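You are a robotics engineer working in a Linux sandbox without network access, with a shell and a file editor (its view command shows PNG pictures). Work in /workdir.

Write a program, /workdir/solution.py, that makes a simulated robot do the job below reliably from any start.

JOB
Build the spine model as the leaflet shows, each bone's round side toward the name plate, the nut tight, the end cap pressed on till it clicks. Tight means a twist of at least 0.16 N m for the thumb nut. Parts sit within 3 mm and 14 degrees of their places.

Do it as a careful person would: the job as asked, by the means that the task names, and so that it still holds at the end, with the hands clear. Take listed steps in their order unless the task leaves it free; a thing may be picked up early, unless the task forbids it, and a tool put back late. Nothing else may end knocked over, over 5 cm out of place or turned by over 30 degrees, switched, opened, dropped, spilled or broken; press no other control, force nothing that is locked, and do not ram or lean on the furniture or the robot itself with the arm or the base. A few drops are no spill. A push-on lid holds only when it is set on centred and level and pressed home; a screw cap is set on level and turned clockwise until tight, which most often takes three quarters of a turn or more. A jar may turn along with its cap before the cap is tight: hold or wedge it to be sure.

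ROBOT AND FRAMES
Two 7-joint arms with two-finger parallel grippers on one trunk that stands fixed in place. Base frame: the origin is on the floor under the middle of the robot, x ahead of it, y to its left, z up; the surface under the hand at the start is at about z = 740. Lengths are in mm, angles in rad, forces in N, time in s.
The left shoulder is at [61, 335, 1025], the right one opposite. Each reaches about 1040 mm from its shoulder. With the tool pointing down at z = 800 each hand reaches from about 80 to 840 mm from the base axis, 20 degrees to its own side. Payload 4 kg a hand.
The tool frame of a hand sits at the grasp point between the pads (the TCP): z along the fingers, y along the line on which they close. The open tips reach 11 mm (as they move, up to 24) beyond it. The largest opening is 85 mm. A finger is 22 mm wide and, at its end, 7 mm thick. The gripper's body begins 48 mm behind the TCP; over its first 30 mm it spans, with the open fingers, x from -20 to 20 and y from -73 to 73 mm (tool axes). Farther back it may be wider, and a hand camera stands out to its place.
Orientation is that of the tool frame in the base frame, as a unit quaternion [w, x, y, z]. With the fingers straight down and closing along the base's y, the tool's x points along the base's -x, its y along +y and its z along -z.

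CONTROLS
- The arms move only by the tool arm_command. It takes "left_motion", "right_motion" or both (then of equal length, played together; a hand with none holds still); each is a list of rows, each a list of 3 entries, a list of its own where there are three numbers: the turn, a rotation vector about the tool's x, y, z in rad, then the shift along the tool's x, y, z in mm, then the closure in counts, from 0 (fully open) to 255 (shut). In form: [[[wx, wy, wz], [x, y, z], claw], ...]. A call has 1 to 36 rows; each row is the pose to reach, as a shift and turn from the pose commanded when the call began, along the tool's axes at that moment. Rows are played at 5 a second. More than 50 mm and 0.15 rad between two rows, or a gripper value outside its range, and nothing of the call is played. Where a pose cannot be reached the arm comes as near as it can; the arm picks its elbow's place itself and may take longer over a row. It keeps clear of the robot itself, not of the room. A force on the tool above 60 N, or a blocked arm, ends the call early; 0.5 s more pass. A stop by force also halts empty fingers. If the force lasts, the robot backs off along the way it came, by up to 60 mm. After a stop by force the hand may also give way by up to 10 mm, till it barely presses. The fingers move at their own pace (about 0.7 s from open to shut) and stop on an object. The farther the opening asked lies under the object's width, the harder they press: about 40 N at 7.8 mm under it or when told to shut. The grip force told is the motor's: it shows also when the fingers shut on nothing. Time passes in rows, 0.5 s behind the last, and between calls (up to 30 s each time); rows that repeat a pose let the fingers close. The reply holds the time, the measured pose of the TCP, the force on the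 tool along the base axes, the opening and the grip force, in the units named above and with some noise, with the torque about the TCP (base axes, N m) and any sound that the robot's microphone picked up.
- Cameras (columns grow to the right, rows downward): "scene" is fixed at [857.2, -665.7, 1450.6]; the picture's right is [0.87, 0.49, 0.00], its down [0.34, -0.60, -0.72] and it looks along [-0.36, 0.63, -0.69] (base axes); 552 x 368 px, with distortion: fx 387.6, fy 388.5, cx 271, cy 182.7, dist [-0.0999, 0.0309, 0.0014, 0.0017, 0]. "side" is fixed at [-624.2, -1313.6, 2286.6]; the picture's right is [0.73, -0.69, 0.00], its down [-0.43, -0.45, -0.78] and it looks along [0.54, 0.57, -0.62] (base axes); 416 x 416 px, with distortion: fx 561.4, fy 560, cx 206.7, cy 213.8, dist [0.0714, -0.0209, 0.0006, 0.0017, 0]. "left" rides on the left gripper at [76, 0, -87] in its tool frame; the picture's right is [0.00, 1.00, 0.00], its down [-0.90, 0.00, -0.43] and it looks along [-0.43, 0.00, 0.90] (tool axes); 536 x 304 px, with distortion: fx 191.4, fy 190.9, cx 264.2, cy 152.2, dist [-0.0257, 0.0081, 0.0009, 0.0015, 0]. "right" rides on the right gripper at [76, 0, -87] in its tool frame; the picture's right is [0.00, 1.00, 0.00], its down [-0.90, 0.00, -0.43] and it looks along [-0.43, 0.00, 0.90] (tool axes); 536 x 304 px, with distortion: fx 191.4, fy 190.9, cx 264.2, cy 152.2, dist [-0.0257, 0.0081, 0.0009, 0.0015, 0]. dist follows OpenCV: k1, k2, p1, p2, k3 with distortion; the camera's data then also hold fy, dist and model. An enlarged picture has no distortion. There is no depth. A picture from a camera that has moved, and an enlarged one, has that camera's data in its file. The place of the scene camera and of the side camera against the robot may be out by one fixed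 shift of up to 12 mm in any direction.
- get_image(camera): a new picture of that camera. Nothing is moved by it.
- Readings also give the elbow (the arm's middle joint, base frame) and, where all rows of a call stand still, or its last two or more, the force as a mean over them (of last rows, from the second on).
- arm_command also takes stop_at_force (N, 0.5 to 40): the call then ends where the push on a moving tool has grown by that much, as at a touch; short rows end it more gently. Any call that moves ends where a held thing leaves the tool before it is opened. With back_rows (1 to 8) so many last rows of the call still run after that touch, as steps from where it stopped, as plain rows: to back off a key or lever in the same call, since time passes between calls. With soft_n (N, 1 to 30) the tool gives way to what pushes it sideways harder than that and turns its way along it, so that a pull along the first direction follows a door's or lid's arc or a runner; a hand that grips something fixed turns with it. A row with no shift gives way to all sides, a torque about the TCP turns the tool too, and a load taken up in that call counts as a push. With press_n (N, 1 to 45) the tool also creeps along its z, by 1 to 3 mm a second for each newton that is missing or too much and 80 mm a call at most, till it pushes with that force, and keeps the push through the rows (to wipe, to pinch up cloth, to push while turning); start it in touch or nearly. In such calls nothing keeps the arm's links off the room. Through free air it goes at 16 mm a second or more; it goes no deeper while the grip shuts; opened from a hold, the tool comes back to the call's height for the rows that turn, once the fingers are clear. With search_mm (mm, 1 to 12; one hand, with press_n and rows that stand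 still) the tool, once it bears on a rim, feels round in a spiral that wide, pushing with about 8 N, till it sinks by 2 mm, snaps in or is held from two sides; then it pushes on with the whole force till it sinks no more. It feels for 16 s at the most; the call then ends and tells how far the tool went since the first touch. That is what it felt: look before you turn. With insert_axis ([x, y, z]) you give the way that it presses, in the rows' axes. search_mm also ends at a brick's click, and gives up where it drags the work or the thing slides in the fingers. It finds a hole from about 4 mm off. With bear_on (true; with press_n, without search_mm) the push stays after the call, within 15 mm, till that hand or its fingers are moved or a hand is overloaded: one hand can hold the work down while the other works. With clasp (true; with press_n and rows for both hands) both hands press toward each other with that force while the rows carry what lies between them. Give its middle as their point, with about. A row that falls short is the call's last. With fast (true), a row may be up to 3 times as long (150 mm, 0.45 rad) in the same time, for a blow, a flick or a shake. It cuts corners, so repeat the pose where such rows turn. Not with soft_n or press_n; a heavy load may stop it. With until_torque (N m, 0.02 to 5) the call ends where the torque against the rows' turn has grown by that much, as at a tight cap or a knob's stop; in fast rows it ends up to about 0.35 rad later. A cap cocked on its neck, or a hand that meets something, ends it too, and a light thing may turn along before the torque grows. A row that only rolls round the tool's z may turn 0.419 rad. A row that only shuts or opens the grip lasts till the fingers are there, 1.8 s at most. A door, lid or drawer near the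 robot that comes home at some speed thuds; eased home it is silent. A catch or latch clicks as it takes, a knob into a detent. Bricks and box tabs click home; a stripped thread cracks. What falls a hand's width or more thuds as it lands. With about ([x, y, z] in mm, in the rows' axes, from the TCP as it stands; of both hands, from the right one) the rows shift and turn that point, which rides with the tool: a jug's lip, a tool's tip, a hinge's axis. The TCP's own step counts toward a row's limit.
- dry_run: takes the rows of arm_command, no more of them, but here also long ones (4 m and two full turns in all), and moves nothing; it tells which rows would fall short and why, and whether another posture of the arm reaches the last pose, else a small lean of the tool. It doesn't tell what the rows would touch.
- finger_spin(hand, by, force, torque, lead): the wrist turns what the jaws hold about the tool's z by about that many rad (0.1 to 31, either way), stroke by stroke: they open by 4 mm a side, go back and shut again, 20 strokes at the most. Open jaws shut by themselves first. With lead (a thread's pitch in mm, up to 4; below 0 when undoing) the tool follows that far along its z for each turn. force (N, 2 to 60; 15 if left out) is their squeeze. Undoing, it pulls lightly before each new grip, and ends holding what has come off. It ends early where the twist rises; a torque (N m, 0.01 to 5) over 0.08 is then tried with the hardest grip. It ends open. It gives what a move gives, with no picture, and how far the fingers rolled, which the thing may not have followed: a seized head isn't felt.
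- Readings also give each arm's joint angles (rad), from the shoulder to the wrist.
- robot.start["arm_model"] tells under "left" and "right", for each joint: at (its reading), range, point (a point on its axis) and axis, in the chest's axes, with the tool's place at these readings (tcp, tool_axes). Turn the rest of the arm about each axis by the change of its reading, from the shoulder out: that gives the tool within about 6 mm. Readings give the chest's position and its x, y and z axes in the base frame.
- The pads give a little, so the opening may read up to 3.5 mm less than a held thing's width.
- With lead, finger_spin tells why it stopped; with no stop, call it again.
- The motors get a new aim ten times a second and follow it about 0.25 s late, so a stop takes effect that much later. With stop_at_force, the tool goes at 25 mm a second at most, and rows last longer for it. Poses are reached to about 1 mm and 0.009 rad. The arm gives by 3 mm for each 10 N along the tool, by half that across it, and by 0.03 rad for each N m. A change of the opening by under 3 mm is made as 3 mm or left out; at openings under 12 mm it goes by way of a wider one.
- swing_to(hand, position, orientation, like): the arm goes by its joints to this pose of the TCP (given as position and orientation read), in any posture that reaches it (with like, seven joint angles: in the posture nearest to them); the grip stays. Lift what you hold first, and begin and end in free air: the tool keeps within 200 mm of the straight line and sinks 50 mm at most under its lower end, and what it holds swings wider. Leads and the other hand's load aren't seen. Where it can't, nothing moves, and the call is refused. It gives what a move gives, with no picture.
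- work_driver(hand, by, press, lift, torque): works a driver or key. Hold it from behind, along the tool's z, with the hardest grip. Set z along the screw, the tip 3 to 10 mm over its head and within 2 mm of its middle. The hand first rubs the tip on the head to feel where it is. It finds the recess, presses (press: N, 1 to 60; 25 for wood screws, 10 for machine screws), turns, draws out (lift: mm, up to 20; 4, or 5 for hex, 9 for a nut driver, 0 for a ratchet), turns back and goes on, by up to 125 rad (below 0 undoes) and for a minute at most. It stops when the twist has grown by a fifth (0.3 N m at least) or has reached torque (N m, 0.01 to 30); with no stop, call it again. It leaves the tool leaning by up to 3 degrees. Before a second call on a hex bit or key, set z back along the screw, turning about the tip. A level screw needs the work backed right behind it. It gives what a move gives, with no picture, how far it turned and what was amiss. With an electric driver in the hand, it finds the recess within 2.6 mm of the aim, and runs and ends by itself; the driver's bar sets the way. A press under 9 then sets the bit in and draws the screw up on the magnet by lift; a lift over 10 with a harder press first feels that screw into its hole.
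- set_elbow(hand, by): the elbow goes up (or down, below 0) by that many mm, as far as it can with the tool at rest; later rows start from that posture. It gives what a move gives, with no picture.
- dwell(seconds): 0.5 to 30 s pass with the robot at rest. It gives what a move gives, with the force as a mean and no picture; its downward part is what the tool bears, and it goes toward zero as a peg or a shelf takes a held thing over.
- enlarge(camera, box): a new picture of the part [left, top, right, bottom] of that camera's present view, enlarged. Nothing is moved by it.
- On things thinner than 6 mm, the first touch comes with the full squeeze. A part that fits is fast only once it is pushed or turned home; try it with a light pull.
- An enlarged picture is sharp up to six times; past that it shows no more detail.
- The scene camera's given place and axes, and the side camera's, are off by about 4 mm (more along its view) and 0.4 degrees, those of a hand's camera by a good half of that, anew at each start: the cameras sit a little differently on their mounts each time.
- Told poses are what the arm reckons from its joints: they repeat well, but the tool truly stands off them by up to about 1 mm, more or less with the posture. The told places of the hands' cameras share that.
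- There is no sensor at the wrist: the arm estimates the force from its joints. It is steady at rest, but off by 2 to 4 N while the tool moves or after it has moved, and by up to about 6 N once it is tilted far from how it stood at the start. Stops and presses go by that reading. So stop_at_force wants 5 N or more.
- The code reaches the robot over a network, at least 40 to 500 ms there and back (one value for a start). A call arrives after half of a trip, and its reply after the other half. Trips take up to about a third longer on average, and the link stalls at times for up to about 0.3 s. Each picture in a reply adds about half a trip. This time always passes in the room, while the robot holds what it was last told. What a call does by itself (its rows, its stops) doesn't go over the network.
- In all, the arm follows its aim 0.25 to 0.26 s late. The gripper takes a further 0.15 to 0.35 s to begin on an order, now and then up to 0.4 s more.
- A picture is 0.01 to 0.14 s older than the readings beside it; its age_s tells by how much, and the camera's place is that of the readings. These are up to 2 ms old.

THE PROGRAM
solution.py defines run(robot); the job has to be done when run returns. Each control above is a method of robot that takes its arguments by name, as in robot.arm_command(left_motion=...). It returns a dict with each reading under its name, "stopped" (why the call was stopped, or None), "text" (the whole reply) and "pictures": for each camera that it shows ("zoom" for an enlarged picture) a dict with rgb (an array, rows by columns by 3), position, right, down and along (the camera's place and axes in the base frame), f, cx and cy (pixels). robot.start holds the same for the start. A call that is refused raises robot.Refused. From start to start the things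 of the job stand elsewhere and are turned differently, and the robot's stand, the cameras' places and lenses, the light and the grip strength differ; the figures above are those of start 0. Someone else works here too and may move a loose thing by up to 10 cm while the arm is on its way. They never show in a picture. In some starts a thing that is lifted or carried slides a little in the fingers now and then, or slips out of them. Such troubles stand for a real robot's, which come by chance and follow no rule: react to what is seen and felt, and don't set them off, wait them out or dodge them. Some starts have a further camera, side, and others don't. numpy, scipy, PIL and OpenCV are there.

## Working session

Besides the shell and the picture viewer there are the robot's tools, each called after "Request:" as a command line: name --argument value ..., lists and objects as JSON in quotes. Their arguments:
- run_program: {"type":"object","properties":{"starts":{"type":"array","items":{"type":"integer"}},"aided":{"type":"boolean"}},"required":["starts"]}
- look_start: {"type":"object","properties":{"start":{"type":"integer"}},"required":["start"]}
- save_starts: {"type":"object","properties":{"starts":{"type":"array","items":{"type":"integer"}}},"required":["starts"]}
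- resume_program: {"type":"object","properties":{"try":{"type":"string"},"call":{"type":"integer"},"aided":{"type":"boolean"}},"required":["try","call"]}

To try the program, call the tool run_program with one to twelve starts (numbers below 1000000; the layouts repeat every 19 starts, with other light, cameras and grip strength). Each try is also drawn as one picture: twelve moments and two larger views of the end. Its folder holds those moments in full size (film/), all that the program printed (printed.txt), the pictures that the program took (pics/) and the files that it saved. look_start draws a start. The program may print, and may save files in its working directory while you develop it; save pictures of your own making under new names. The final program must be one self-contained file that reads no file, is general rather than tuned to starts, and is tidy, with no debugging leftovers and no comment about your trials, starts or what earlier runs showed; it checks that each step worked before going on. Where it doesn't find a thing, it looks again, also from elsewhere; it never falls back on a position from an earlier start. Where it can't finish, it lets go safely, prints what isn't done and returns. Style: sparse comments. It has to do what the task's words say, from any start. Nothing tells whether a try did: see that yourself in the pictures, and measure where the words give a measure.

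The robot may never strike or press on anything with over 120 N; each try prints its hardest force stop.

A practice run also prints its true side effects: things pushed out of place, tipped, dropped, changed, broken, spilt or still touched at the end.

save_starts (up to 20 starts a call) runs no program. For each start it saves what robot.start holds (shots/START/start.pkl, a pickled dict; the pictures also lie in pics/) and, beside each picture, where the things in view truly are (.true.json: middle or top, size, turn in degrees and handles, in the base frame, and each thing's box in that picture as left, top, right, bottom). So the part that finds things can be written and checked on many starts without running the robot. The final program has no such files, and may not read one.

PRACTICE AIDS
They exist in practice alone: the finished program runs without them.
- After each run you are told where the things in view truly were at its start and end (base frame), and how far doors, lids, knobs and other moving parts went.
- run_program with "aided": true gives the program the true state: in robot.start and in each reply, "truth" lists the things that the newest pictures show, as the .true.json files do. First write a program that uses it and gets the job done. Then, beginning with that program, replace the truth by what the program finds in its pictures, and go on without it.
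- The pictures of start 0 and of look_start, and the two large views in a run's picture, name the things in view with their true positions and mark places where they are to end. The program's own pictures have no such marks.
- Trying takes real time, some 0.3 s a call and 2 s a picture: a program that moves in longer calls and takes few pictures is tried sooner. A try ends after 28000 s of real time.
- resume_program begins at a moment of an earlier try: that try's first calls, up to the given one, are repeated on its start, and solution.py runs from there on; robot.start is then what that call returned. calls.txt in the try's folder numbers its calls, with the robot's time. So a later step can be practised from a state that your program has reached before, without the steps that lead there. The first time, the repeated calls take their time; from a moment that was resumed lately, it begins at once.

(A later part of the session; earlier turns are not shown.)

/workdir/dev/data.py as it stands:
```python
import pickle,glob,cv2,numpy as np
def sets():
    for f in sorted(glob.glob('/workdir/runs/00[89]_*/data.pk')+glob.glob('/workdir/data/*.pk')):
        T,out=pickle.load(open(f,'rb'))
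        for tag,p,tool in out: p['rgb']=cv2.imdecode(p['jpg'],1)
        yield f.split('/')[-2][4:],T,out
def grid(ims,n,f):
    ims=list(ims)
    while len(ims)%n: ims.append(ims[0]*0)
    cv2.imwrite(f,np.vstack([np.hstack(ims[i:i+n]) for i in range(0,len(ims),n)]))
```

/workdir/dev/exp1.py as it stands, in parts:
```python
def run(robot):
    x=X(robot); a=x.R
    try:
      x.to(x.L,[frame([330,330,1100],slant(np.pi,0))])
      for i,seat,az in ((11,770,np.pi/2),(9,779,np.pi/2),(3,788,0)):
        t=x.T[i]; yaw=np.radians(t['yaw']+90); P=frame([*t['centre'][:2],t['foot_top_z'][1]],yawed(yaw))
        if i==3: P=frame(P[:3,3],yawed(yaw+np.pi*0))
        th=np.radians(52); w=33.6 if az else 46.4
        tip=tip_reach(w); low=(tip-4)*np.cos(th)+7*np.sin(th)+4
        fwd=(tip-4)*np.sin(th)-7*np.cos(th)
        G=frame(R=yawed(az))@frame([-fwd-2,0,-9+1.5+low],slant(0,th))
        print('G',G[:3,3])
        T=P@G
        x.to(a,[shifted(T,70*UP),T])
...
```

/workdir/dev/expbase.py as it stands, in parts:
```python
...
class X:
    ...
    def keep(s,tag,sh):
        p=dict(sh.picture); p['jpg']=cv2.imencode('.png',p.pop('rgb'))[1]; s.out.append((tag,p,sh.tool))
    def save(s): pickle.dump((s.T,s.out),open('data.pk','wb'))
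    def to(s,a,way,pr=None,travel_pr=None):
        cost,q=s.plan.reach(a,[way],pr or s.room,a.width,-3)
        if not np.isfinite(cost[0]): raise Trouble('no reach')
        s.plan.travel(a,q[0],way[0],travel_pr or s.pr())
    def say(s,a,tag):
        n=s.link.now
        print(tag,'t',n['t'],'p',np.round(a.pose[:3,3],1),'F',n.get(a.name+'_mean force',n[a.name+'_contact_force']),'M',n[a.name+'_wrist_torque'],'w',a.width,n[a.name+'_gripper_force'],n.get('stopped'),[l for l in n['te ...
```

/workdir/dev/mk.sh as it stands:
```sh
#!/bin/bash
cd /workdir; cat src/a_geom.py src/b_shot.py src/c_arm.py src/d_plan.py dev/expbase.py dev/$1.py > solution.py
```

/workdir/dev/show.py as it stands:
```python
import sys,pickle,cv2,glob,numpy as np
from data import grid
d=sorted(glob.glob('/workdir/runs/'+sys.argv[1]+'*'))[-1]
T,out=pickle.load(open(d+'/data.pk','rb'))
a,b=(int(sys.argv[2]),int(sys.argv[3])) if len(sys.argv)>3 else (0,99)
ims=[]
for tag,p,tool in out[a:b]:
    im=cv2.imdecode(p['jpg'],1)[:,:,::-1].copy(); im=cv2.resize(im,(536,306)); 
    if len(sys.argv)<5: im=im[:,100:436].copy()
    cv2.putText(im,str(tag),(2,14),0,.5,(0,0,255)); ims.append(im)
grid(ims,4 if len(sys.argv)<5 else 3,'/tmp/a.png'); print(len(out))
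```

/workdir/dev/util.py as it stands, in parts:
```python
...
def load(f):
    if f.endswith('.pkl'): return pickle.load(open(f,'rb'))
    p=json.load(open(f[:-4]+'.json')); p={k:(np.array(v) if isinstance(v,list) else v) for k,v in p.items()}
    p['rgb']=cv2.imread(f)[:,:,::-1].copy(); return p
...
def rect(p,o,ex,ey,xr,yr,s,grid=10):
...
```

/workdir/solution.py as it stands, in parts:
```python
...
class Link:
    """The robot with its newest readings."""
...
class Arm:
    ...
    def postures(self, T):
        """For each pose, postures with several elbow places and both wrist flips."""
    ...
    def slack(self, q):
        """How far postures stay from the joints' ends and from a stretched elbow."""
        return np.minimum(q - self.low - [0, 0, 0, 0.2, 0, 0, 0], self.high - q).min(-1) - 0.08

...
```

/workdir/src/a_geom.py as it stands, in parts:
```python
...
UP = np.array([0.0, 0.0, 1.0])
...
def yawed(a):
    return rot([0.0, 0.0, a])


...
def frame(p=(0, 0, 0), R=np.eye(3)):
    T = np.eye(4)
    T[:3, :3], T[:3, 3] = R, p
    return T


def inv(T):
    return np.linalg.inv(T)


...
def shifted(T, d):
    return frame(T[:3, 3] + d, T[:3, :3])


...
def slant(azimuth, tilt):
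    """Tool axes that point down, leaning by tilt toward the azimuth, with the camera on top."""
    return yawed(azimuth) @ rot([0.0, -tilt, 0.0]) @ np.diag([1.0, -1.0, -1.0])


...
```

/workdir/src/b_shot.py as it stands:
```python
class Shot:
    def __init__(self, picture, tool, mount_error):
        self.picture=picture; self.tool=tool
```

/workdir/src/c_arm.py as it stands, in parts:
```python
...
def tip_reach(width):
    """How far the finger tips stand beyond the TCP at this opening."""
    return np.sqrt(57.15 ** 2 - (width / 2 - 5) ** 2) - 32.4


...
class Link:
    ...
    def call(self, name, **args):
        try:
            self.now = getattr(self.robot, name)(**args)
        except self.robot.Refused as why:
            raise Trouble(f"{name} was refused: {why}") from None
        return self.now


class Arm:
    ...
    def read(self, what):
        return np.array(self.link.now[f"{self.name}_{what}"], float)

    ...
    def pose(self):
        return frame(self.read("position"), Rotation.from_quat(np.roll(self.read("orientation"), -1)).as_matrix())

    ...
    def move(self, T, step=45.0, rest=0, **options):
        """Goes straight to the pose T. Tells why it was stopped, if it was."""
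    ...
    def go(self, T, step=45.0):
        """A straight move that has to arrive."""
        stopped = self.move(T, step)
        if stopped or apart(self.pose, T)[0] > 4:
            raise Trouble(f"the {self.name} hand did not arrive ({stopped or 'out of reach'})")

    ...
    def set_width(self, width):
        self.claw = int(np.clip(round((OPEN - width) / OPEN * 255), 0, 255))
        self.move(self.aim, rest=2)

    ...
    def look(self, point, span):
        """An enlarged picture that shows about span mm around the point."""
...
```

Request:
run_program --starts '[0]' --aided true

```text
start 0: the program ran to its end; ended at 139 s after 89 calls; force stops 0; side effects: none; picture: runs/012_start0/film.png
truly, at the start (base frame, mm): sacrum middle [689.0, -113.0, 780.0], turned -104.0 degrees; spinal disc middle [346.0, -101.0, 744.0], turned -173.0 degrees; red-tipped vertebra middle [711.0, 190.0, 764.0], turned 22.0 degrees; spinal disc middle [392.0, -204.0, 744.0], turned 44.0 degrees; yellow-tipped vertebra middle [752.0, -263.0, 764.0], turned -99.0 degrees; spinal disc middle [451.0, -281.0, 750.0], turned -83.0 degrees; green-tipped vertebra middle [573.0, 159.0, 764.0], turned 180.0 degrees; spinal disc middle [443.0, 23.0, 749.0], turned 121.0 degrees; blue-tipped vertebra middle [436.0, 171.0, 755.0], turned -28.0 degrees; spinal disc middle [521.0, -222.0, 753.0], turned -80.0 degrees; purple-tipped vertebra middle [636.0, 351.0, 764.0], turned -90.0 degrees; spinal disc middle [552.0, -293.0, 753.0], turned -62.0 degrees; steel collar middle [756.0, -161.0, 753.0], turned -145.0 degrees; thumb nut middle [731.0, 39.0, 755.0], turned 15.0 degrees; end cap middle [735.0, 83.0, 757.0], turned 32.0 degrees; spine stand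 middle [560.0, 17.0, 892.0], turned -90.0 degrees
truly, at the end (base frame, mm): sacrum middle [689.0, -113.0, 780.0], turned -104.0 degrees; spinal disc middle [346.0, -101.0, 744.0], turned -173.0 degrees; red-tipped vertebra middle [711.0, 190.0, 764.0], turned 22.0 degrees; spinal disc middle [551.0, 17.0, 785.0], turned -90.0 degrees; yellow-tipped vertebra middle [752.0, -263.0, 764.0], turned -99.0 degrees; spinal disc middle [451.0, -281.0, 750.0], turned -83.0 degrees; green-tipped vertebra middle [573.0, 159.0, 764.0], turned 180.0 degrees; spinal disc middle [442.0, 23.0, 749.0], turned 121.0 degrees; blue-tipped vertebra middle [436.0, 171.0, 755.0], turned -28.0 degrees; spinal disc middle [551.0, 17.0, 776.0], turned -90.0 degrees; purple-tipped vertebra middle [636.0, 351.0, 764.0], turned -90.0 degrees; spinal disc middle [551.0, 17.0, 767.0], turned -90.0 degrees; steel collar middle [756.0, -161.0, 753.0], turned -145.0 degrees; thumb nut middle [731.0, 39.0, 755.0], turned 15.0 degrees; end cap middle [735.0, 83.0, 757.0], turned 32.0 degrees; spine stand middle [559.0, 17.0, 892.0], turned -90.0 degrees
 p [ 523.5 -234.8  772.2] F [1.58, 0.4, 3.58] M [-0.54, 0.1, 0.35] w 33.4 19.6 None []
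up t 58.9 p [ 522.4 -234.8  842.5] F [3.5, 1.6, 1.5] M [-0.43, 0.17, 0.46] w 33.4 18.9 None []
over t 64.5 p [ 549.7    3.8 1067. ] F [3.53, -0.54, 1.4] M [-0.24, 0.39, 0.55] w 33.4 19.7 None []
z1040 t 66.2 p [ 550.6    3.7 1054.2] F [4.19, -0.26, 2.89] M [-0.52, 0.19, 0.46] w 33.4 19.4 None []
z1030 t 67.8 p [ 550.3    3.4 1043.5] F [7.2, 2.4, 3.13] M [-0.65, 0.47, 0.5] w 33.4 19.5 None []
z1012 t 69.9 p [ 550.4    3.4 1025.8] F [3.77, 2.29, 3.79] M [-0.71, 0.08, 0.24] w 33.4 19.2 None []
z1000 t 71.6 p [ 551.5    3.7 1014.1] F [5.21, 1.44, 3.37] M [-0.51, 0.14, 0.23] w 33.4 19.2 None []
z980 t 73.8 p [551.6   3.7 993.7] F [5.49, 0.15, 4.99] M [-0.64, 0.04, 0.22] w 33.4 20.1 None []
z900 t 78.2 p [551.6   4.2 914.8] F [5.56, 0.42, 4.19] M [-0.72, 0.1, 0.6] w 33.4 19.6 None []
z830 t 82.4 p [551.    4.3 844.1] F [5.11, 0.09, 2.94] M [-0.19, 0.03, 0.22] w 33.4 19.3 None []
z780 t 85.6 p [551.1   3.9 795.3] F [5.18, 0.28, 4.36] M [-0.29, 0.21, 0.25] w 33.4 19.5 None []
open t 87.3 p [549.9   4.2 793.9] F [3.44, 0.33, 2.68] M [-0.42, 0.32, 0.24] w 49.8 0.1 None []
G [-11.69691081   0.          12.95918454]
down t 97.1 p [ 399.7 -212.1  761.7] F [2.22, -0.32, 1.32] M [-0.41, 0.0, 0.33] w 62.3 0.1 None []
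grip t 98.9 p [ 399.7 -212.2  761.8] F [2.17, -0.28, 1.66] M [-0.42, 0.0, 0.33] w 46.7 19.7 None []
up t 100.1 p [ 399.7 -213.1  832.5] F [2.1, 1.5, -0.4] M [-0.29, 0.12, 0.32] w 46.7 19.7 None []
over t 115.2 p [ 538.5   17.  1065.9] F [-0.87, 1.42, 1.94] M [-0.12, 0.18, 0.05] w 46.7 19.5 None []
z1040 t 116.9 p [ 538.4   17.4 1053.2] F [0.53, 0.99, 3.76] M [-0.24, 0.36, 0.28] w 46.7 19.4 None []
z1030 t 118.5 p [ 538.6   17.3 1042.9] F [1.74, 1.1, 1.02] M [-0.01, 0.37, 0.21] w 46.7 19.7 None []
z1012 t 120.6 p [ 538.5   17.1 1025.1] F [0.31, -0.8, 3.39] M [0.16, 0.39, 0.41] w 46.7 19.0 None []
z1000 t 122.3 p [ 539.6   17.  1013.1] F [4.06, -0.27, 2.3] M [0.16, 0.06, 0.32] w 46.7 19.3 None []
z980 t 124.5 p [539.6  16.9 992.5] F [1.96, -0.4, 1.87] M [0.13, -0.19, 0.41] w 46.7 19.1 None []
z900 t 128.9 p [538.7  16.9 912.7] F [0.29, 1.28, 0.91] M [-0.1, 0.08, 0.15] w 46.4 17.5 None []
z830 t 133.1 p [538.7  16.9 843.2] F [1.59, -0.57, 2.54] M [0.16, 0.35, 0.42] w 46.4 17.8 None []
z789 t 135.9 p [539.   17.5 803.1] F [1.76, -0.28, 2.48] M [0.23, -0.04, 0.32] w 46.4 18.2 None []
open t 137.7 p [538.3  16.8 801.4] F [0.42, 0.94, 1.53] M [0.02, 0.03, 0.02] w 62.3 0.0 None []
```

```bash
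cd /workdir && head -20 runs/012_start0/printed.txt; dev/py dev/show.py 012 2 18
```

```text
G [-2.90238605e-15 -1.30711847e+01  1.40328850e+01]
down t 14.5 p [ 557.8 -304.3  772. ] F [1.63, 0.84, 2.37] M [-0.48, 0.09, 0.28] w 50.5 0.1 None []
grip t 16.8 p [ 558.1 -305.2  772. ] F [1.85, 0.66, 1.79] M [-0.43, 0.18, 0.2] w 33.4 19.4 None []
up t 17.9 p [ 557.7 -305.2  842.6] F [2.1, -1.5, 1.5] M [-0.46, 0.1, 0.13] w 33.4 19.4 None []
over t 23.8 p [ 551.3    2.5 1067.1] F [3.52, -1.0, 1.16] M [-0.24, 0.17, 0.51] w 33.4 19.9 None []
z1040 t 25.5 p [ 551.4    2.9 1054.3] F [4.03, -1.13, 1.24] M [-0.14, 0.5, 0.64] w 33.4 19.5 None []
z1030 t 27.1 p [ 551.     2.4 1044. ] F [1.9, 0.24, 3.48] M [-0.41, 0.44, 0.34] w 33.4 19.6 None []
z1012 t 29.2 p [ 550.9    2.9 1026.5] F [2.69, 0.33, 3.4] M [-0.58, 0.34, 0.27] w 33.4 19.4 None []
z1000 t 30.9 p [ 551.6    3.  1013.9] F [3.34, 0.52, 1.0] M [-0.27, 0.33, 0.35] w 33.4 18.9 None []
z980 t 33.1 p [551.7   2.9 994.3] F [5.16, 2.38, 3.6] M [-0.52, 0.33, 0.52] w 33.4 19.8 None []
z900 t 37.5 p [551.6   3.1 913.9] F [2.36, 1.28, 2.37] M [-0.49, 0.3, 0.47] w 33.4 19.7 None []
z830 t 41.7 p [551.6   2.9 843.9] F [3.84, -1.53, 1.91] M [-0.25, 0.34, 0.54] w 33.4 19.8 None []
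z771 t 45.2 p [551.6   3.  785.9] F [1.91, 0.58, 6.07] M [-0.57, 0.21, 0.22] w 33.4 19.5 None []
open t 47.0 p [551.9   2.4 784.6] F [1.85, 0.02, 3.46] M [-0.48, 0.15, 0.31] w 49.0 0.0 None []
G [-2.90238605e-15 -1.30711847e+01  1.40328850e+01]
down t 55.9 p [ 523.4 -234.8  772. ] F [1.67, 0.51, 3.4] M [-0.59, 0.11, 0.35] w 49.0 0.1 None []
grip t 57.7 p [ 523.5 -234.8  772.2] F [1.58, 0.4, 3.58] M [-0.54, 0.1, 0.35] w 33.4 19.6 None []
up t 58.9 p [ 522.4 -234.8  842.5] F [3.5, 1.6, 1.5] M [-0.43, 0.17, 0.46] w 33.4 18.9 None []
over t 64.5 p [ 549.7    3.8 1067. ] F [3.53, -0.54, 1.4] M [-0.24, 0.39, 0.55] w 33.4 19.7 None []
z1040 t 66.2 p [ 550.6    3.7 1054.2] F [4.19, -0.26, 2.89] M [-0.52, 0.19, 0.46] w 33.4 19.4 None []
30
```

View /tmp/a.png

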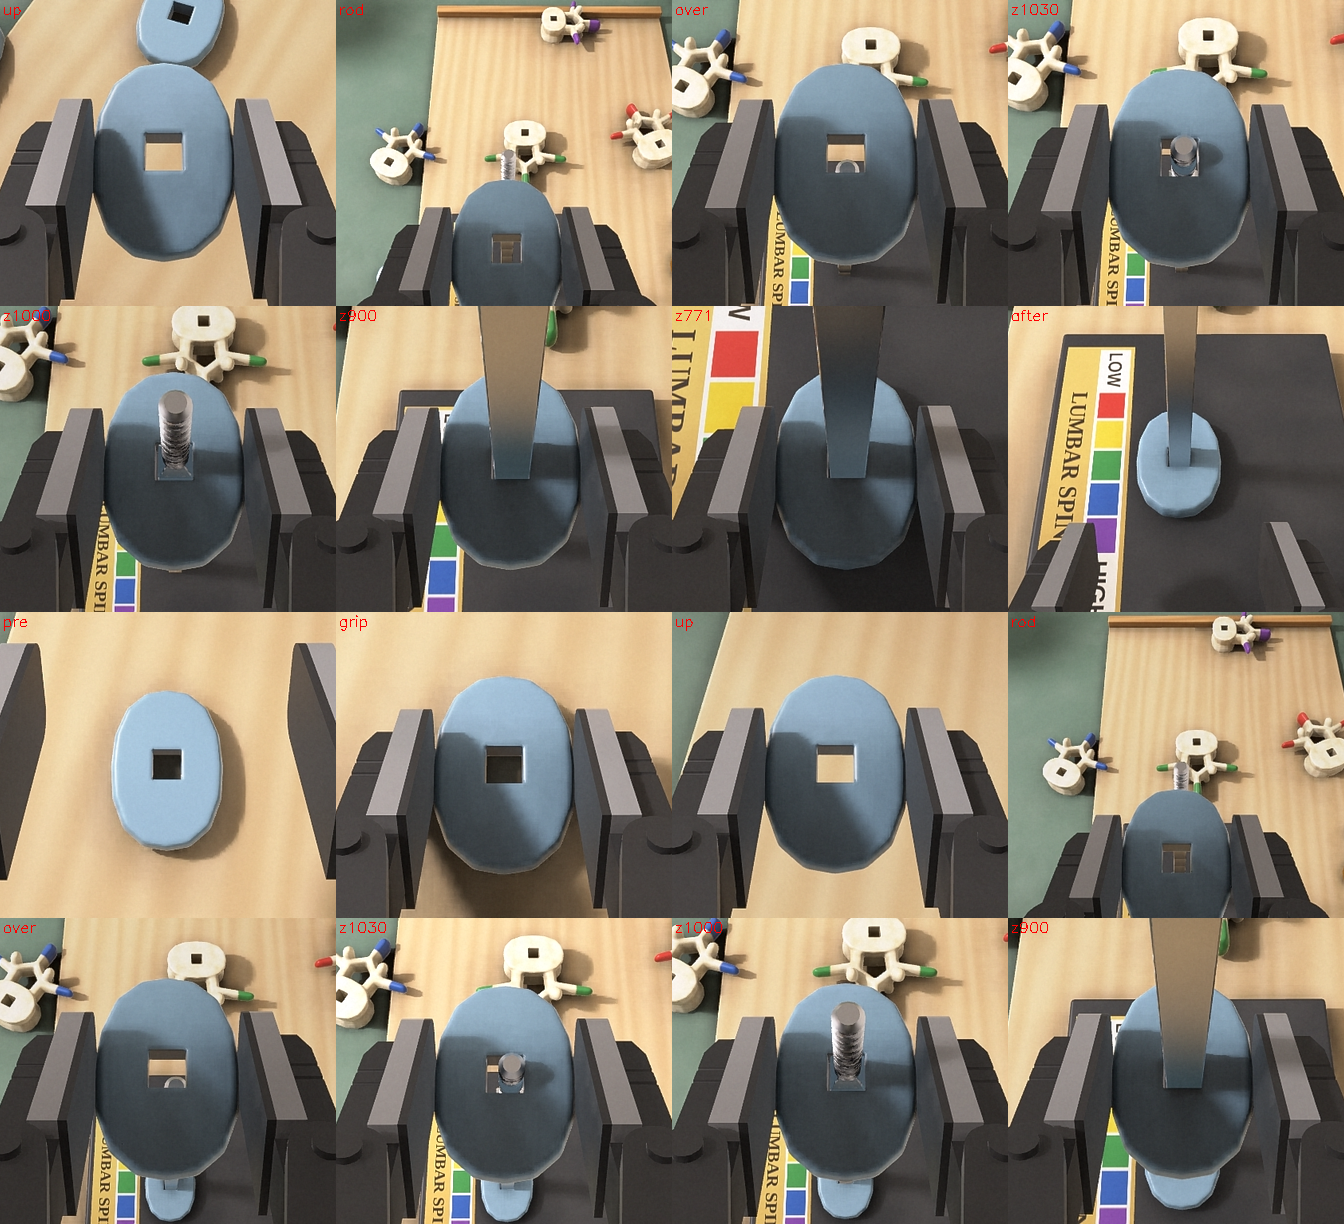

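```bash
cd /workdir && cat > dev/t1.py <<'E'
from data import *
from util import *
seen={}
ims=[]
for name,T,out in sets():
    for tag,p,tool in out:
        if isinstance(tag[0],int):
            t=T[tag[0]]; n=t['name']
            if t['tilt'] or not('vert' in n or 'sacrum' in n): continue
            seen[n]=seen.get(n,0)+1
            if seen[n]!=3: continue
            a=np.radians(t['yaw']+90); ex=np.array([np.cos(a),np.sin(a),0]); ey=np.array([np.sin(a),-np.cos(a),0])
            top=t['foot_top_z'][0]+(58 if 'sac' in n else 26)
            o=np.array([*t['centre'][:2],top])-(10 if 'sac' in n else 25)*ex
            im=rect(p,o,ex,ey,(-25,65),(-52,52),4.9); cv2.putText(im,name+n[:6],(2,500),0,.5,(0,0,255)); ims.append(im)
print(seen)
grid(ims,3,'/tmp/a.png')
E
dev/py dev/t1.py
```

```text
{'green-tipped vertebra': 10, 'purple-tipped vertebra': 12, 'sacrum': 18, 'yellow-tipped vertebra': 6, 'red-tipped vertebra': 8, 'blue-tipped vertebra': 10}
```

View /tmp/a.png

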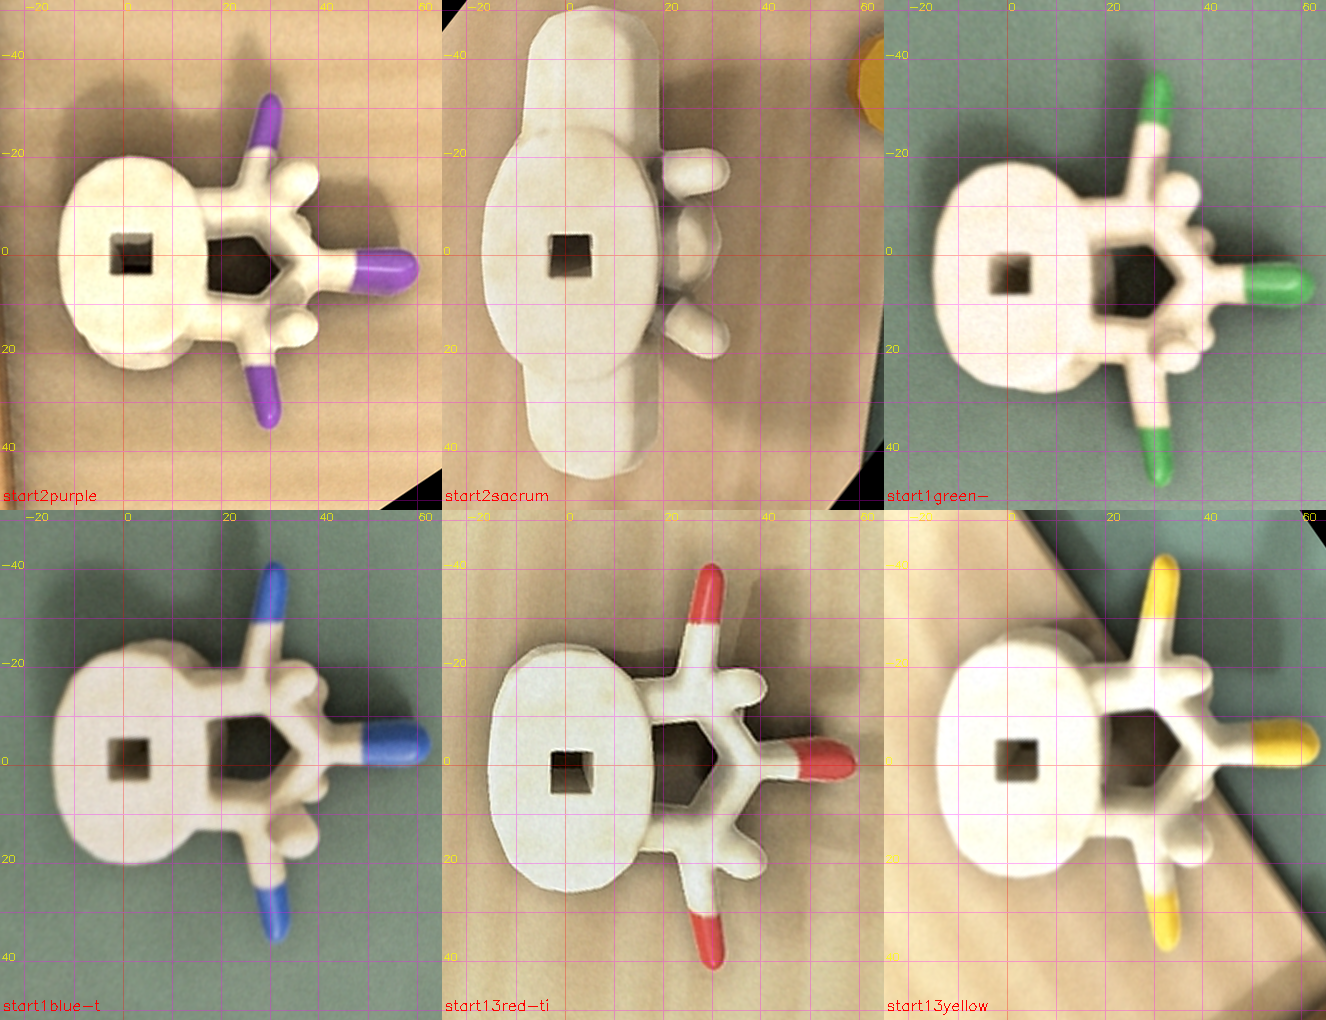

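```bash
cd /workdir && cat >> dev/expbase.py <<'E'
    def part(s,i):
        t=s.T[i]; n=t['name']; R=yawed(np.radians(t['yaw']+90))
        off,h=(9,58) if 'sac' in n else (24,26) if 'vert' in n else (0,t['size'][2])
        return frame(np.array([*t['centre'][:2],t['foot_top_z'][0]+h])-off*R[:,0],R)
    def pick(s,a,i,G,w,P=None,sq=8):
        P=s.part(i) if P is None else P; T=P@G
        s.to(a,[shifted(T,80*UP),T]); a.set_width(min(85,w+16))
        a.move(T,15,rest=2,stop_at_force=8); s.say(a,'down')
        a.set_width(w-sq); s.say(a,'grip'); s.keep('grip',a.look(P[:3,3],90))
        a.go(shifted(T,80*UP)); s.say(a,'up'); s.keep('up',a.look(P[:3,3]+80*UP,90)); s.gone.add(i)
def tipgrip(az,th,w,at):
    tip=tip_reach(w); R=slant(az,th)
    return frame(np.array(at)-(tip-8)*R[:,2],R)
E
cat > dev/exp2.py <<'E'
def run(robot):
    x=X(robot); a=x.R; rod=x.rod+[1.4,-1,0]
    try:
        x.to(x.L,[frame([330,330,1100],slant(np.pi,0))])
        G=tipgrip(np.pi/2,np.radians(40),27.5,[4.3,-36,-17])
        x.pick(a,0,G,27.5)
        F=frame(rod+[0,0,1036+58+8])@G
        x.to(a,[shifted(F,[0,-45,10]),F,shifted(F,-130*UP),shifted(F,-270*UP)])
        x.keep('rod',a.look(x.rod+1036*UP,120))
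        a.go(F); a.move(F,rest=4); x.say(a,'over')
        for z in (1088,1070,1050,1030,980,900,840,815):
            s=a.move(frame(rod+[0,0,z])@G,10,rest=3,stop_at_force=7); x.say(a,f'z{z}')
            if z in(1030,900) or s: x.keep(f'z{z}',a.look(x.rod+z*UP,110))
            if s and z==1088:
                a.link.call('arm_command',right_motion=[[[0,0,0],[0,0,0],a.claw]]*3,press_n=6,search_mm=4,insert_axis=(-a.aim[2,:3]).tolist()); a.aim=a.pose; x.say(a,'search'); print(a.link.now['text'].split('chest axes')[1])
                x.keep('found',a.look(x.rod+z*UP,110)); rod=(a.pose@inv(G))[:3,3]*[1,1,0]; s=None
            if s: break
        a.set_width(44); x.say(a,'open'); a.go(shifted(a.aim,[0,-45,30])); x.keep('after',a.look(x.rod+820*UP,120))
        rod=x.rod+[1.2,-0.5,0]
        # yellow
        G=tipgrip(0,np.radians(52),48,[0,0,-12])
        x.pick(a,4,G,48)
        F=frame(rod+[0,0,1036+26+8])@G
        x.to(a,[shifted(F,[-45,0,10]),F,shifted(F,-130*UP),shifted(F,-220*UP)])
        a.go(F); a.move(F,rest=4); x.say(a,'over'); x.keep('over',a.look(x.rod+1070*UP,110))
        for z in (1056,1040,1020,980,900,860,840):
            s=a.move(frame(rod+[0,0,z])@G,10,rest=3,stop_at_force=7); x.say(a,f'z{z}')
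            if z in(1040,900) or s: x.keep(f'z{z}',a.look(x.rod+z*UP,110))
            if s and z==1056:
                a.link.call('arm_command',right_motion=[[[0,0,0],[0,0,0],a.claw]]*3,press_n=6,search_mm=4,insert_axis=(-a.aim[2,:3]).tolist()); a.aim=a.pose; x.say(a,'search'); print(a.link.now['text'].split('chest axes')[1])
                x.keep('found',a.look(x.rod+z*UP,110)); rod=(a.pose@inv(G))[:3,3]*[1,1,0]; s=None
            if s: break
        a.set_width(64); x.say(a,'open'); a.go(shifted(a.aim,[-60,0,30])); x.keep('after',a.look(x.rod+850*UP,120))
    finally: x.save()
E
dev/mk.sh exp2
```

```text
(no output)
```

Request:
run_program --starts '[0]' --aided true

```text
start 0: the program ran to its end; ended at 96 s after 56 calls; force stops 0; side effects: none; picture: runs/013_start0/film.png
truly, at the start (base frame, mm): sacrum middle [689.0, -113.0, 780.0], turned -104.0 degrees; spinal disc middle [346.0, -101.0, 744.0], turned -173.0 degrees; red-tipped vertebra middle [711.0, 190.0, 764.0], turned 22.0 degrees; spinal disc middle [392.0, -204.0, 744.0], turned 44.0 degrees; yellow-tipped vertebra middle [752.0, -263.0, 764.0], turned -99.0 degrees; spinal disc middle [451.0, -281.0, 750.0], turned -83.0 degrees; green-tipped vertebra middle [573.0, 159.0, 764.0], turned 180.0 degrees; spinal disc middle [443.0, 23.0, 749.0], turned 121.0 degrees; blue-tipped vertebra middle [436.0, 171.0, 755.0], turned -28.0 degrees; spinal disc middle [521.0, -222.0, 753.0], turned -80.0 degrees; purple-tipped vertebra middle [636.0, 351.0, 764.0], turned -90.0 degrees; spinal disc middle [552.0, -293.0, 753.0], turned -62.0 degrees; steel collar middle [756.0, -161.0, 753.0], turned -145.0 degrees; thumb nut middle [731.0, 39.0, 755.0], turned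 15.0 degrees; end cap middle [735.0, 83.0, 757.0], turned 32.0 degrees; spine stand middle [560.0, 17.0, 892.0], turned -90.0 degrees
truly, at the end (base frame, mm): sacrum middle [559.0, 17.0, 794.0], turned -91.0 degrees; spinal disc middle [346.0, -101.0, 744.0], turned -173.0 degrees; red-tipped vertebra middle [711.0, 190.0, 764.0], turned 22.0 degrees; spinal disc middle [392.0, -204.0, 744.0], turned 44.0 degrees; yellow-tipped vertebra middle [575.0, 17.0, 838.0], turned -90.0 degrees; spinal disc middle [451.0, -281.0, 750.0], turned -83.0 degrees; green-tipped vertebra middle [573.0, 159.0, 764.0], turned 180.0 degrees; spinal disc middle [443.0, 23.0, 749.0], turned 121.0 degrees; blue-tipped vertebra middle [436.0, 171.0, 755.0], turned -28.0 degrees; spinal disc middle [521.0, -222.0, 753.0], turned -80.0 degrees; purple-tipped vertebra middle [636.0, 351.0, 764.0], turned -90.0 degrees; spinal disc middle [552.0, -293.0, 753.0], turned -62.0 degrees; steel collar middle [756.0, -161.0, 753.0], turned -145.0 degrees; thumb nut middle [731.0, 39.0, 755.0], turned 15.0 degrees; end cap middle [735.0, 83.0, 757.0], turned 32.0 degrees; spine stand middle [560.0, 17.0, 892.0], turned -90.0 degrees
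 w 29.6 34.9 None []
over t 24.5 p [ 555.7  -30.9 1097.2] F [3.79, -0.01, 0.92] M [-0.28, 0.35, 0.41] w 29.6 35.5 None []
z1088 t 26.2 p [ 555.7  -30.5 1083.1] F [2.78, 0.07, 0.31] M [-0.33, 0.26, 0.38] w 29.6 34.9 None []
z1070 t 28.2 p [ 555.8  -29.9 1065.4] F [1.27, 1.81, 2.63] M [-0.74, 0.09, 0.08] w 29.6 35.2 None []
z1050 t 30.2 p [ 555.6  -30.1 1044.6] F [3.27, 0.93, 0.64] M [-0.5, 0.21, 0.39] w 29.6 35.1 None []
z1030 t 32.2 p [ 556.   -30.1 1025.3] F [2.84, -0.73, -0.11] M [-0.42, 0.4, 0.32] w 29.6 35.0 None []
z980 t 35.6 p [555.6 -30.1 974.9] F [2.69, 2.48, -0.87] M [-0.2, 0.45, 0.52] w 29.6 34.6 None []
z900 t 40.0 p [555.7 -30.1 895.5] F [3.0, 0.41, 0.08] M [-0.29, 0.41, 0.36] w 29.6 35.0 None []
z840 t 43.8 p [555.3 -30.2 835.3] F [2.39, 1.79, -0.61] M [-0.36, 0.38, 0.27] w 29.6 34.8 None []
z815 t 45.5 p [555.7 -30.1 816.4] F [2.4, -3.0, 1.8] M [-0.01, 0.24, 0.52] w 29.6 35.0 stopped in row 4 (right hand): the force on the tool changed by as much as was asked; the commanded pose now lies on the row's line, as far along as the tool got []
open t 47.4 p [555.7 -30.1 816.4] F [2.57, -2.66, 1.38] M [0.04, 0.23, 0.51] w 43.7 0.2 None []
down t 61.1 p [ 717.7 -257.9  771.5] F [0.69, -0.59, 2.26] M [0.23, 0.11, 0.37] w 65.0 0.1 None []
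grip t 63.4 p [ 717.7 -257.9  771.8] F [0.43, -0.46, 3.7] M [0.27, 0.14, 0.39] w 48.6 39.2 None []
up t 64.6 p [ 717.  -257.5  851.8] F [-1.9, -0.4, 0.7] M [0.13, -0.15, 0.26] w 48.6 38.9 None []
over t 75.0 p [ 540.7   16.3 1066.2] F [-1.62, 0.25, 2.0] M [-0.14, 0.13, 0.13] w 48.6 39.2 None []
z1056 t 77.0 p [ 540.8   16.3 1052.3] F [-0.11, 0.37, 1.53] M [-0.04, 0.16, 0.24] w 48.6 39.3 None []
z1040 t 78.8 p [ 540.5   16.2 1036.4] F [0.08, 1.29, 2.74] M [0.0, 0.32, -0.01] w 48.6 38.5 None []
z1020 t 81.0 p [ 540.5   16.8 1016.4] F [0.58, 0.69, 0.43] M [0.02, 0.03, 0.26] w 48.6 39.9 None []
z980 t 83.8 p [540.8  16.8 976.4] F [0.56, 0.5, 1.84] M [0.05, 0.27, 0.43] w 48.6 39.0 None []
z900 t 88.2 p [540.6  16.9 896.2] F [-0.09, -0.63, 1.54] M [0.09, 0.28, 0.24] w 48.6 38.7 None []
z860 t 91.2 p [540.7  16.7 856.7] F [0.66, 0.77, 1.57] M [-0.01, 0.15, 0.26] w 48.6 39.3 None []
z840 t 92.7 p [540.8  17.2 845.8] F [-1.0, 0.1, 2.5] M [0.12, -0.05, 0.25] w 48.6 39.3 stopped in row 3 (right hand): the force on the tool changed by as much as was asked; the commanded pose now lies on the row's line, as far along as the tool got []
open t 94.5 p [540.8  17.2 845.7] F [-0.71, 0.13, 2.21] M [0.1, -0.06, 0.25] w 64.2 0.1 None []
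```

```bash
cd /workdir && cat > dev/exp3.py <<'E'
def tail(a): print(a.link.now['text'].split('chest axes')[1].split('\n',1)[1])
def run(robot):
    x=X(robot); a=x.R; rod=x.rod+[1.2,-0.5,0]
    try:
        x.to(x.L,[frame([330,330,1100],slant(np.pi,0))])
        for i,w,h,gz in ((12,22,9,8),(13,30,13,11),(14,14,16,13)):
            P=x.part(i); P=frame(P[:3,3])
            G=frame([0,0,tip_reach(w)-gz],slant(np.pi,0))
            yaw=0 if i!=13 else 0
            if i==12: P=frame(P[:3,3],yawed(0.3))
            if i>12: P=frame(P[:3,3],yawed(np.pi/2 if i==13 else 0))
            x.pick(a,i,G,w,P)
            F=frame(rod+[0,0,1036+h+20])@G
            x.to(a,[F,shifted(F,-60*UP)]); a.move(F,rest=4); x.say(a,'over'); x.keep('over',a.look(x.rod+1050*UP,70))
            a.go(shifted(F,-16*UP))
            if i==12:
                s=a.move(shifted(F,-60*UP),10,rest=3,stop_at_force=6); x.say(a,'lower'); x.keep('low',a.look(x.rod+1030*UP,70))
                if a.pose[2,3]>F[2,3]-30:
                    a.link.call('arm_command',right_motion=[[[0,0,0],[0,0,0],a.claw]]*3,press_n=6,search_mm=4); a.aim=a.pose; x.say(a,'search'); tail(a)
                    s=a.move(shifted(a.aim,-40*UP),10,rest=3,stop_at_force=6); x.say(a,'lower')
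            if i==13:
                s=a.move(shifted(F,-30*UP),5,rest=3,stop_at_force=5); x.say(a,'lower'); x.keep('low',a.look(x.rod+1036*UP,70))
                for k in range(8):
                    a.link.call('finger_spin',hand='right',by=31 if k else 6.3,lead=1.0,torque=0.25); a.aim=a.pose; x.say(a,'spin'); tail(a); x.keep('spin',a.look(a.pose[:3,3]-20*UP,70))
                    if 'tight' in a.link.now['text'] or 'twist' in a.link.now['text']: break
            if i==14:
                s=a.move(shifted(F,-36*UP),5,rest=3,stop_at_force=5); x.say(a,'lower'); x.keep('low',a.look(x.rod+1036*UP,70))
                a.link.call('arm_command',right_motion=[[[0,0,0],[0,0,0],a.claw]]*10,press_n=25); a.aim=a.pose; x.say(a,'press'); tail(a)
                x.keep('pressed',a.look(x.rod+1036*UP,70))
            a.set_width(w+20); a.go(shifted(a.aim,50*UP)); x.keep('after',a.look(x.rod+1025*UP,70))
    finally: x.save()
E
dev/mk.sh exp3
```

```text
(no output)
```

Request:
run_program --starts '[0]' --aided true

```text
start 0: the program crashed; ended at 6 s after 2 calls; force stops 0; side effects: none; picture: runs/014_start0/film.png
truly, at the start (base frame, mm): sacrum middle [689.0, -113.0, 780.0], turned -104.0 degrees; spinal disc middle [346.0, -101.0, 744.0], turned -173.0 degrees; red-tipped vertebra middle [711.0, 190.0, 764.0], turned 22.0 degrees; spinal disc middle [392.0, -204.0, 744.0], turned 44.0 degrees; yellow-tipped vertebra middle [752.0, -263.0, 764.0], turned -99.0 degrees; spinal disc middle [451.0, -281.0, 750.0], turned -83.0 degrees; green-tipped vertebra middle [573.0, 159.0, 764.0], turned 180.0 degrees; spinal disc middle [443.0, 23.0, 749.0], turned 121.0 degrees; blue-tipped vertebra middle [436.0, 171.0, 755.0], turned -28.0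 degrees; spinal disc middle [521.0, -222.0, 753.0], turned -80.0 degrees; purple-tipped vertebra middle [636.0, 351.0, 764.0], turned -90.0 degrees; spinal disc middle [552.0, -293.0, 753.0], turned -62.0 degrees; steel collar middle [756.0, -161.0, 753.0], turned -145.0 degrees; thumb nut middle [731.0, 39.0, 755.0], turned 15.0 degrees; end cap middle [735.0, 83.0, 757.0], turned 32.0 degrees; spine stand middle [560.0, 17.0, 892.0], turned -90.0 degrees
truly, at the end (base frame, mm): sacrum middle [689.0, -113.0, 780.0], turned -104.0 degrees; spinal disc middle [346.0, -101.0, 744.0], turned -173.0 degrees; red-tipped vertebra middle [711.0, 190.0, 764.0], turned 22.0 degrees; spinal disc middle [392.0, -204.0, 744.0], turned 44.0 degrees; yellow-tipped vertebra middle [752.0, -263.0, 764.0], turned -99.0 degrees; spinal disc middle [451.0, -281.0, 750.0], turned -83.0 degrees; green-tipped vertebra middle [573.0, 159.0, 764.0], turned 180.0 degrees; spinal disc middle [443.0, 23.0, 749.0], turned 121.0 degrees; blue-tipped vertebra middle [436.0, 171.0, 755.0], turned -28.0 degrees; spinal disc middle [521.0, -222.0, 753.0], turned -80.0 degrees; purple-tipped vertebra middle [636.0, 351.0, 764.0], turned -90.0 degrees; spinal disc middle [552.0, -293.0, 753.0], turned -62.0 degrees; steel collar middle [756.0, -161.0, 753.0], turned -145.0 degrees; thumb nut middle [731.0, 39.0, 755.0], turned 15.0 degrees; end cap middle [735.0, 83.0, 757.0], turned 32.0 degrees; spine stand middle [560.0, 17.0, 892.0], turned -90.0 degrees
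Traceback (most recent call last):
  File "solution.py", line 408, in run
    x.pick(a,i,G,w,P)
    ~~~~~~^^^^^^^^^^^
  File "solution.py", line 390, in pick
    s.to(a,[shifted(T,80*UP),T]); a.set_width(min(85,w+16))
    ~~~~^^^^^^^^^^^^^^^^^^^^^^^^
  File "solution.py", line 379, in to
    if not np.isfinite(cost[0]): raise Trouble('no reach')
                                 ^^^^^^^^^^^^^^^^^^^^^^^^^
<run_path>.Trouble: no reach
```

```bash
cd /workdir && cat > dev/t1.py <<'E'
import json,numpy as np
for s in range(19):
    T={}
    for c in ('scene','side','left','right'):
        try:
            for t in json.load(open(f'shots/{s}/pics/000_{c}.true.json'))['things']: T[t['name']]=t
        except FileNotFoundError: pass
    o=f"{s} stand {T['spine stand']['centre'][:2]} "
    for n in ('steel collar','thumb nut','end cap','sacrum'):
        if n in T:
            c=np.array(T[n]['centre']); d=[np.hypot(c[0]-60,c[1]-y) for y in (335,-335)]
            o+=f"{n[-3:]} {c[0]:.0f},{c[1]:.0f} {'LR'[np.argmin(d)]}{min(d):.0f} "+(f"yaw{T[n]['yaw']+90:.0f}" if n=='sacrum' else '')+" | "
    print(o)
E
dev/py dev/t1.py
```

```text
0 stand [560.0, 17.0] lar 756,-161 R717  | nut 731,39 L733  | cap 735,83 L721  | rum 689,-113 R667 yaw-14 | 
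1 stand [560.0, -83.0] lar 666,-31 R678  | nut 738,-40 R739  | cap 693,-98 R676  | rum 716,-257 R661 yaw262 | 
2 stand [560.0, -83.0] lar 695,-51 R696  | nut 754,-196 R708  | cap 752,-69 R741  | rum 677,-237 R625 yaw8 | 
3 stand [610.0, -33.0] lar 799,-19 R804  | nut 774,-66 R763  | cap 720,-77 R709  | rum 750,-173 R709 yaw-49 | 
4 stand [610.0, -133.0] lar 754,-124 R725  | nut 799,-158 R760  | cap 721,-163 R683  | rum 787,-292 R728 yaw46 | 
5 stand [560.0, 17.0] lar 758,86 L741  | nut 744,-33 R748  | cap 740,46 L739  | rum 687,-160 R651 yaw33 | 
6 stand [560.0, 17.0] lar 685,52 L686  | nut 753,7 L767  | cap 757,-153 R720  | rum 653,-134 R626 yaw165 | 
7 stand [560.0, 67.0] lar 665,27 L679  | nut 678,116 L656  | cap 748,31 L752  | rum 715,-87 R700 yaw202 | 
8 stand [560.0, 17.0] lar 741,62 L734  | nut 767,-82 R751  | cap 749,16 L759  | rum 677,-137 R648 yaw8 | 
9 stand [560.0, -33.0] lar 704,-23 R716  | nut 743,-141 R710  | cap 772,14 L781  | rum 677,-187 R635 yaw8 | 
10 stand [610.0, -133.0] lar 745,-71 R734  | nut 727,-129 R698  | cap 759,-203 R711  | rum 726,-254 R671 yaw89 | 
11 stand [560.0, 17.0] lar 741,-12 R754  | nut 689,-44 R693  | cap 747,51 L743  | rum 722,-152 R687 yaw-37 | 
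12 stand [560.0, 67.0] lar 746,-108 R723  | nut 741,51 L738  | cap 660,65 L658  | rum 677,-87 R665 yaw8 | 
13 stand [560.0, -133.0] lar 659,-254 R604  | nut 757,-139 R724  | cap 759,-90 R741  | rum 740,-256 R685 yaw204 | 
14 stand [560.0, -133.0] lar 682,-92 R668  | nut 736,-170 R696  | cap 756,-91 R738  | rum 697,-258 R642 yaw102 | 
15 stand [560.0, -83.0] lar 744,-226 R693  | nut 693,-133 R664  | cap 751,-97 R731  | rum 677,-237 R625 yaw8 | 
16 stand [560.0, 67.0] lar 665,-5 R689  | nut 739,-24 R747  | cap 743,145 L709  | rum 704,70 L696 yaw92 | 
17 stand [560.0, 17.0] lar 711,92 L695  | nut 662,-35 R673  | cap 733,-10 R747  | rum 750,-141 R717 yaw103 | 
18 stand [610.0, -83.0] lar 726,-120 R700  | nut 807,-195 R760  | cap 721,-78 R709  | rum 727,-237 R674 yaw8 | 
```

```bash
cd /workdir && python3 - <<'E'
s=open('dev/exp3.py').read()
s=s.replace("""            G=frame([0,0,tip_reach(w)-gz],slant(np.pi,0))
            yaw=0 if i!=13 else 0
            if i==12: P=frame(P[:3,3],yawed(0.3))
            if i>12: P=frame(P[:3,3],yawed(np.pi/2 if i==13 else 0))
""","""            G=frame([0,0,tip_reach(w)-gz],slant(np.pi,0))
            if i==14: G=tipgrip(np.pi+.3,-.3,w,[0,0,-3])
""")
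s=s.replace("press_n=25)","press_n=25,insert_axis=(-a.aim[2,:3]).tolist())")
open('dev/exp3.py','w').write(s)
E
dev/mk.sh exp3
```

```text
(no output)
```

Request:
run_program --starts '[15]' --aided true

```text
start 15: the program crashed; ended at 8 s after 3 calls; force stops 0; side effects: none; picture: runs/015_start15/film.png
truly, at the start (base frame, mm): sacrum middle [677.0, -237.0, 780.0], turned -82.0 degrees; spinal disc middle [482.0, -203.0, 753.0], turned 42.0 degrees; red-tipped vertebra middle [704.0, 114.0, 764.0], turned -144.0 degrees; spinal disc middle [495.0, -300.0, 753.0], turned -97.0 degrees; yellow-tipped vertebra middle [701.0, -393.0, 764.0], turned -2.0 degrees; spinal disc middle [366.0, -364.0, 744.0], turned 165.0 degrees; green-tipped vertebra middle [388.0, 78.0, 755.0], turned -56.0 degrees; spinal disc middle [583.0, -196.0, 753.0], turned -164.0 degrees; blue-tipped vertebra middle [438.0, -85.0, 761.0], turned 89.0 degrees; spinal disc middle [565.0, -300.0, 753.0], turned -81.0 degrees; purple-tipped vertebra middle [689.0, 252.0, 764.0], turned 59.0 degrees; spinal disc middle [565.0, -382.0, 753.0], turned -90.0 degrees; steel collar middle [744.0, -226.0, 753.0], turned 45.0 degrees; thumb nut middle [693.0, -133.0, 755.0], turned -140.0 degrees; end cap middle [751.0, -97.0, 757.0], turned 60.0 degrees; spine stand middle [560.0, -83.0, 892.0], turned -90.0 degrees
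truly, at the end (base frame, mm): sacrum middle [677.0, -237.0, 780.0], turned -82.0 degrees; spinal disc middle [482.0, -203.0, 753.0], turned 42.0 degrees; red-tipped vertebra middle [704.0, 114.0, 764.0], turned -144.0 degrees; spinal disc middle [495.0, -300.0, 753.0], turned -97.0 degrees; yellow-tipped vertebra middle [701.0, -393.0, 764.0], turned -2.0 degrees; spinal disc middle [366.0, -364.0, 744.0], turned 165.0 degrees; green-tipped vertebra middle [388.0, 78.0, 755.0], turned -56.0 degrees; spinal disc middle [583.0, -196.0, 753.0], turned -164.0 degrees; blue-tipped vertebra middle [438.0, -85.0, 761.0], turned 89.0 degrees; spinal disc middle [565.0, -300.0, 753.0], turned -81.0 degrees; purple-tipped vertebra middle [689.0, 252.0, 764.0], turned 59.0 degrees; spinal disc middle [565.0, -382.0, 753.0], turned -90.0 degrees; steel collar middle [744.0, -226.0, 753.0], turned 45.0 degrees; thumb nut middle [693.0, -133.0, 755.0], turned -140.0 degrees; end cap middle [751.0, -97.0, 757.0], turned 60.0 degrees; spine stand middle [560.0, -83.0, 892.0], turned -90.0 degrees
Traceback (most recent call last):
  File "solution.py", line 406, in run
    x.pick(a,i,G,w,P)
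    ~~~~~~^^^^^^^^^^^
  File "solution.py", line 390, in pick
    s.to(a,[shifted(T,80*UP),T]); a.set_width(min(85,w+16))
    ~~~~^^^^^^^^^^^^^^^^^^^^^^^^
  File "solution.py", line 379, in to
    if not np.isfinite(cost[0]): raise Trouble('no reach')
                                 ^^^^^^^^^^^^^^^^^^^^^^^^^
<run_path>.Trouble: no reach
```

```bash
cd /workdir && cat > dev/t1.py <<'E'
import pickle,numpy as np
from solution import *
class Fake: pass
r=Fake(); r.start=pickle.load(open('shots/15/start.pkl','rb'))
link=Link(r); L,R=Arm(link,'left'),Arm(link,'right')
print(R.low,R.high,R.points.round(0))
for d in (600,640,660,680,700,720):
    for z in (770,850):
        T=frame([60+d,-300,z],slant(np.pi,0))
        i,q=R.postures(T[None]); print(d,z,len(i),q[:1].round(2),R.slack(q).max() if len(i) else '')
E
dev/py dev/t1.py
```

```text
[-3.05433 -2.19911 -3.05433  0.03491 -3.05433 -2.04204 -3.05433] [3.05433 2.19911 3.05433 2.53073 3.05433 2.04204 3.05433] [[  60. -330.  896.]
 [  63. -335. 1025.]
 [ 145. -287. 1212.]
 [ 227. -228. 1398.]
 [ 410. -328. 1389.]
 [ 502. -381. 1386.]
 [ 502. -381. 1219.]]
600 770 10 [[-0.42  1.34 -1.29  1.2   1.25  1.4   2.42]] 0.715553829051813
600 850 10 [[-0.42  1.24 -1.35  1.14  1.18  1.52  2.46]] 0.6013328136121411
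640 770 10 [[-0.34  1.36 -1.25  1.    1.21  1.42  2.55]] 0.6666779389375953
640 850 10 [[-0.33  1.25 -1.29  0.93  1.15  1.54  2.59]] 0.5688806678114503
660 770 10 [[-0.29  1.37 -1.22  0.88  1.19  1.44  2.62]] 0.6097273340224242
660 850 10 [[-0.27  1.26 -1.24  0.8   1.12  1.56  2.67]] 0.5154981917170008
680 770 10 [[-0.24  1.38 -1.18  0.74  1.16  1.46  2.7 ]] 0.47314437433553175
680 850 10 [[-0.21  1.28 -1.19  0.66  1.09  1.58  2.75]] 0.3874055458201985
700 770 10 [[-0.17  1.4  -1.14  0.58  1.12  1.48  2.79]] 0.3080917450657149
700 850 9 [[-0.13  1.3  -1.11  0.47  1.04  1.61  2.86]] 0.19852236312776828
720 770 8 [[-0.08  1.44 -1.08  0.35  1.07  1.53  2.92]] 0.07838818030254298
720 850 0 [] 
```

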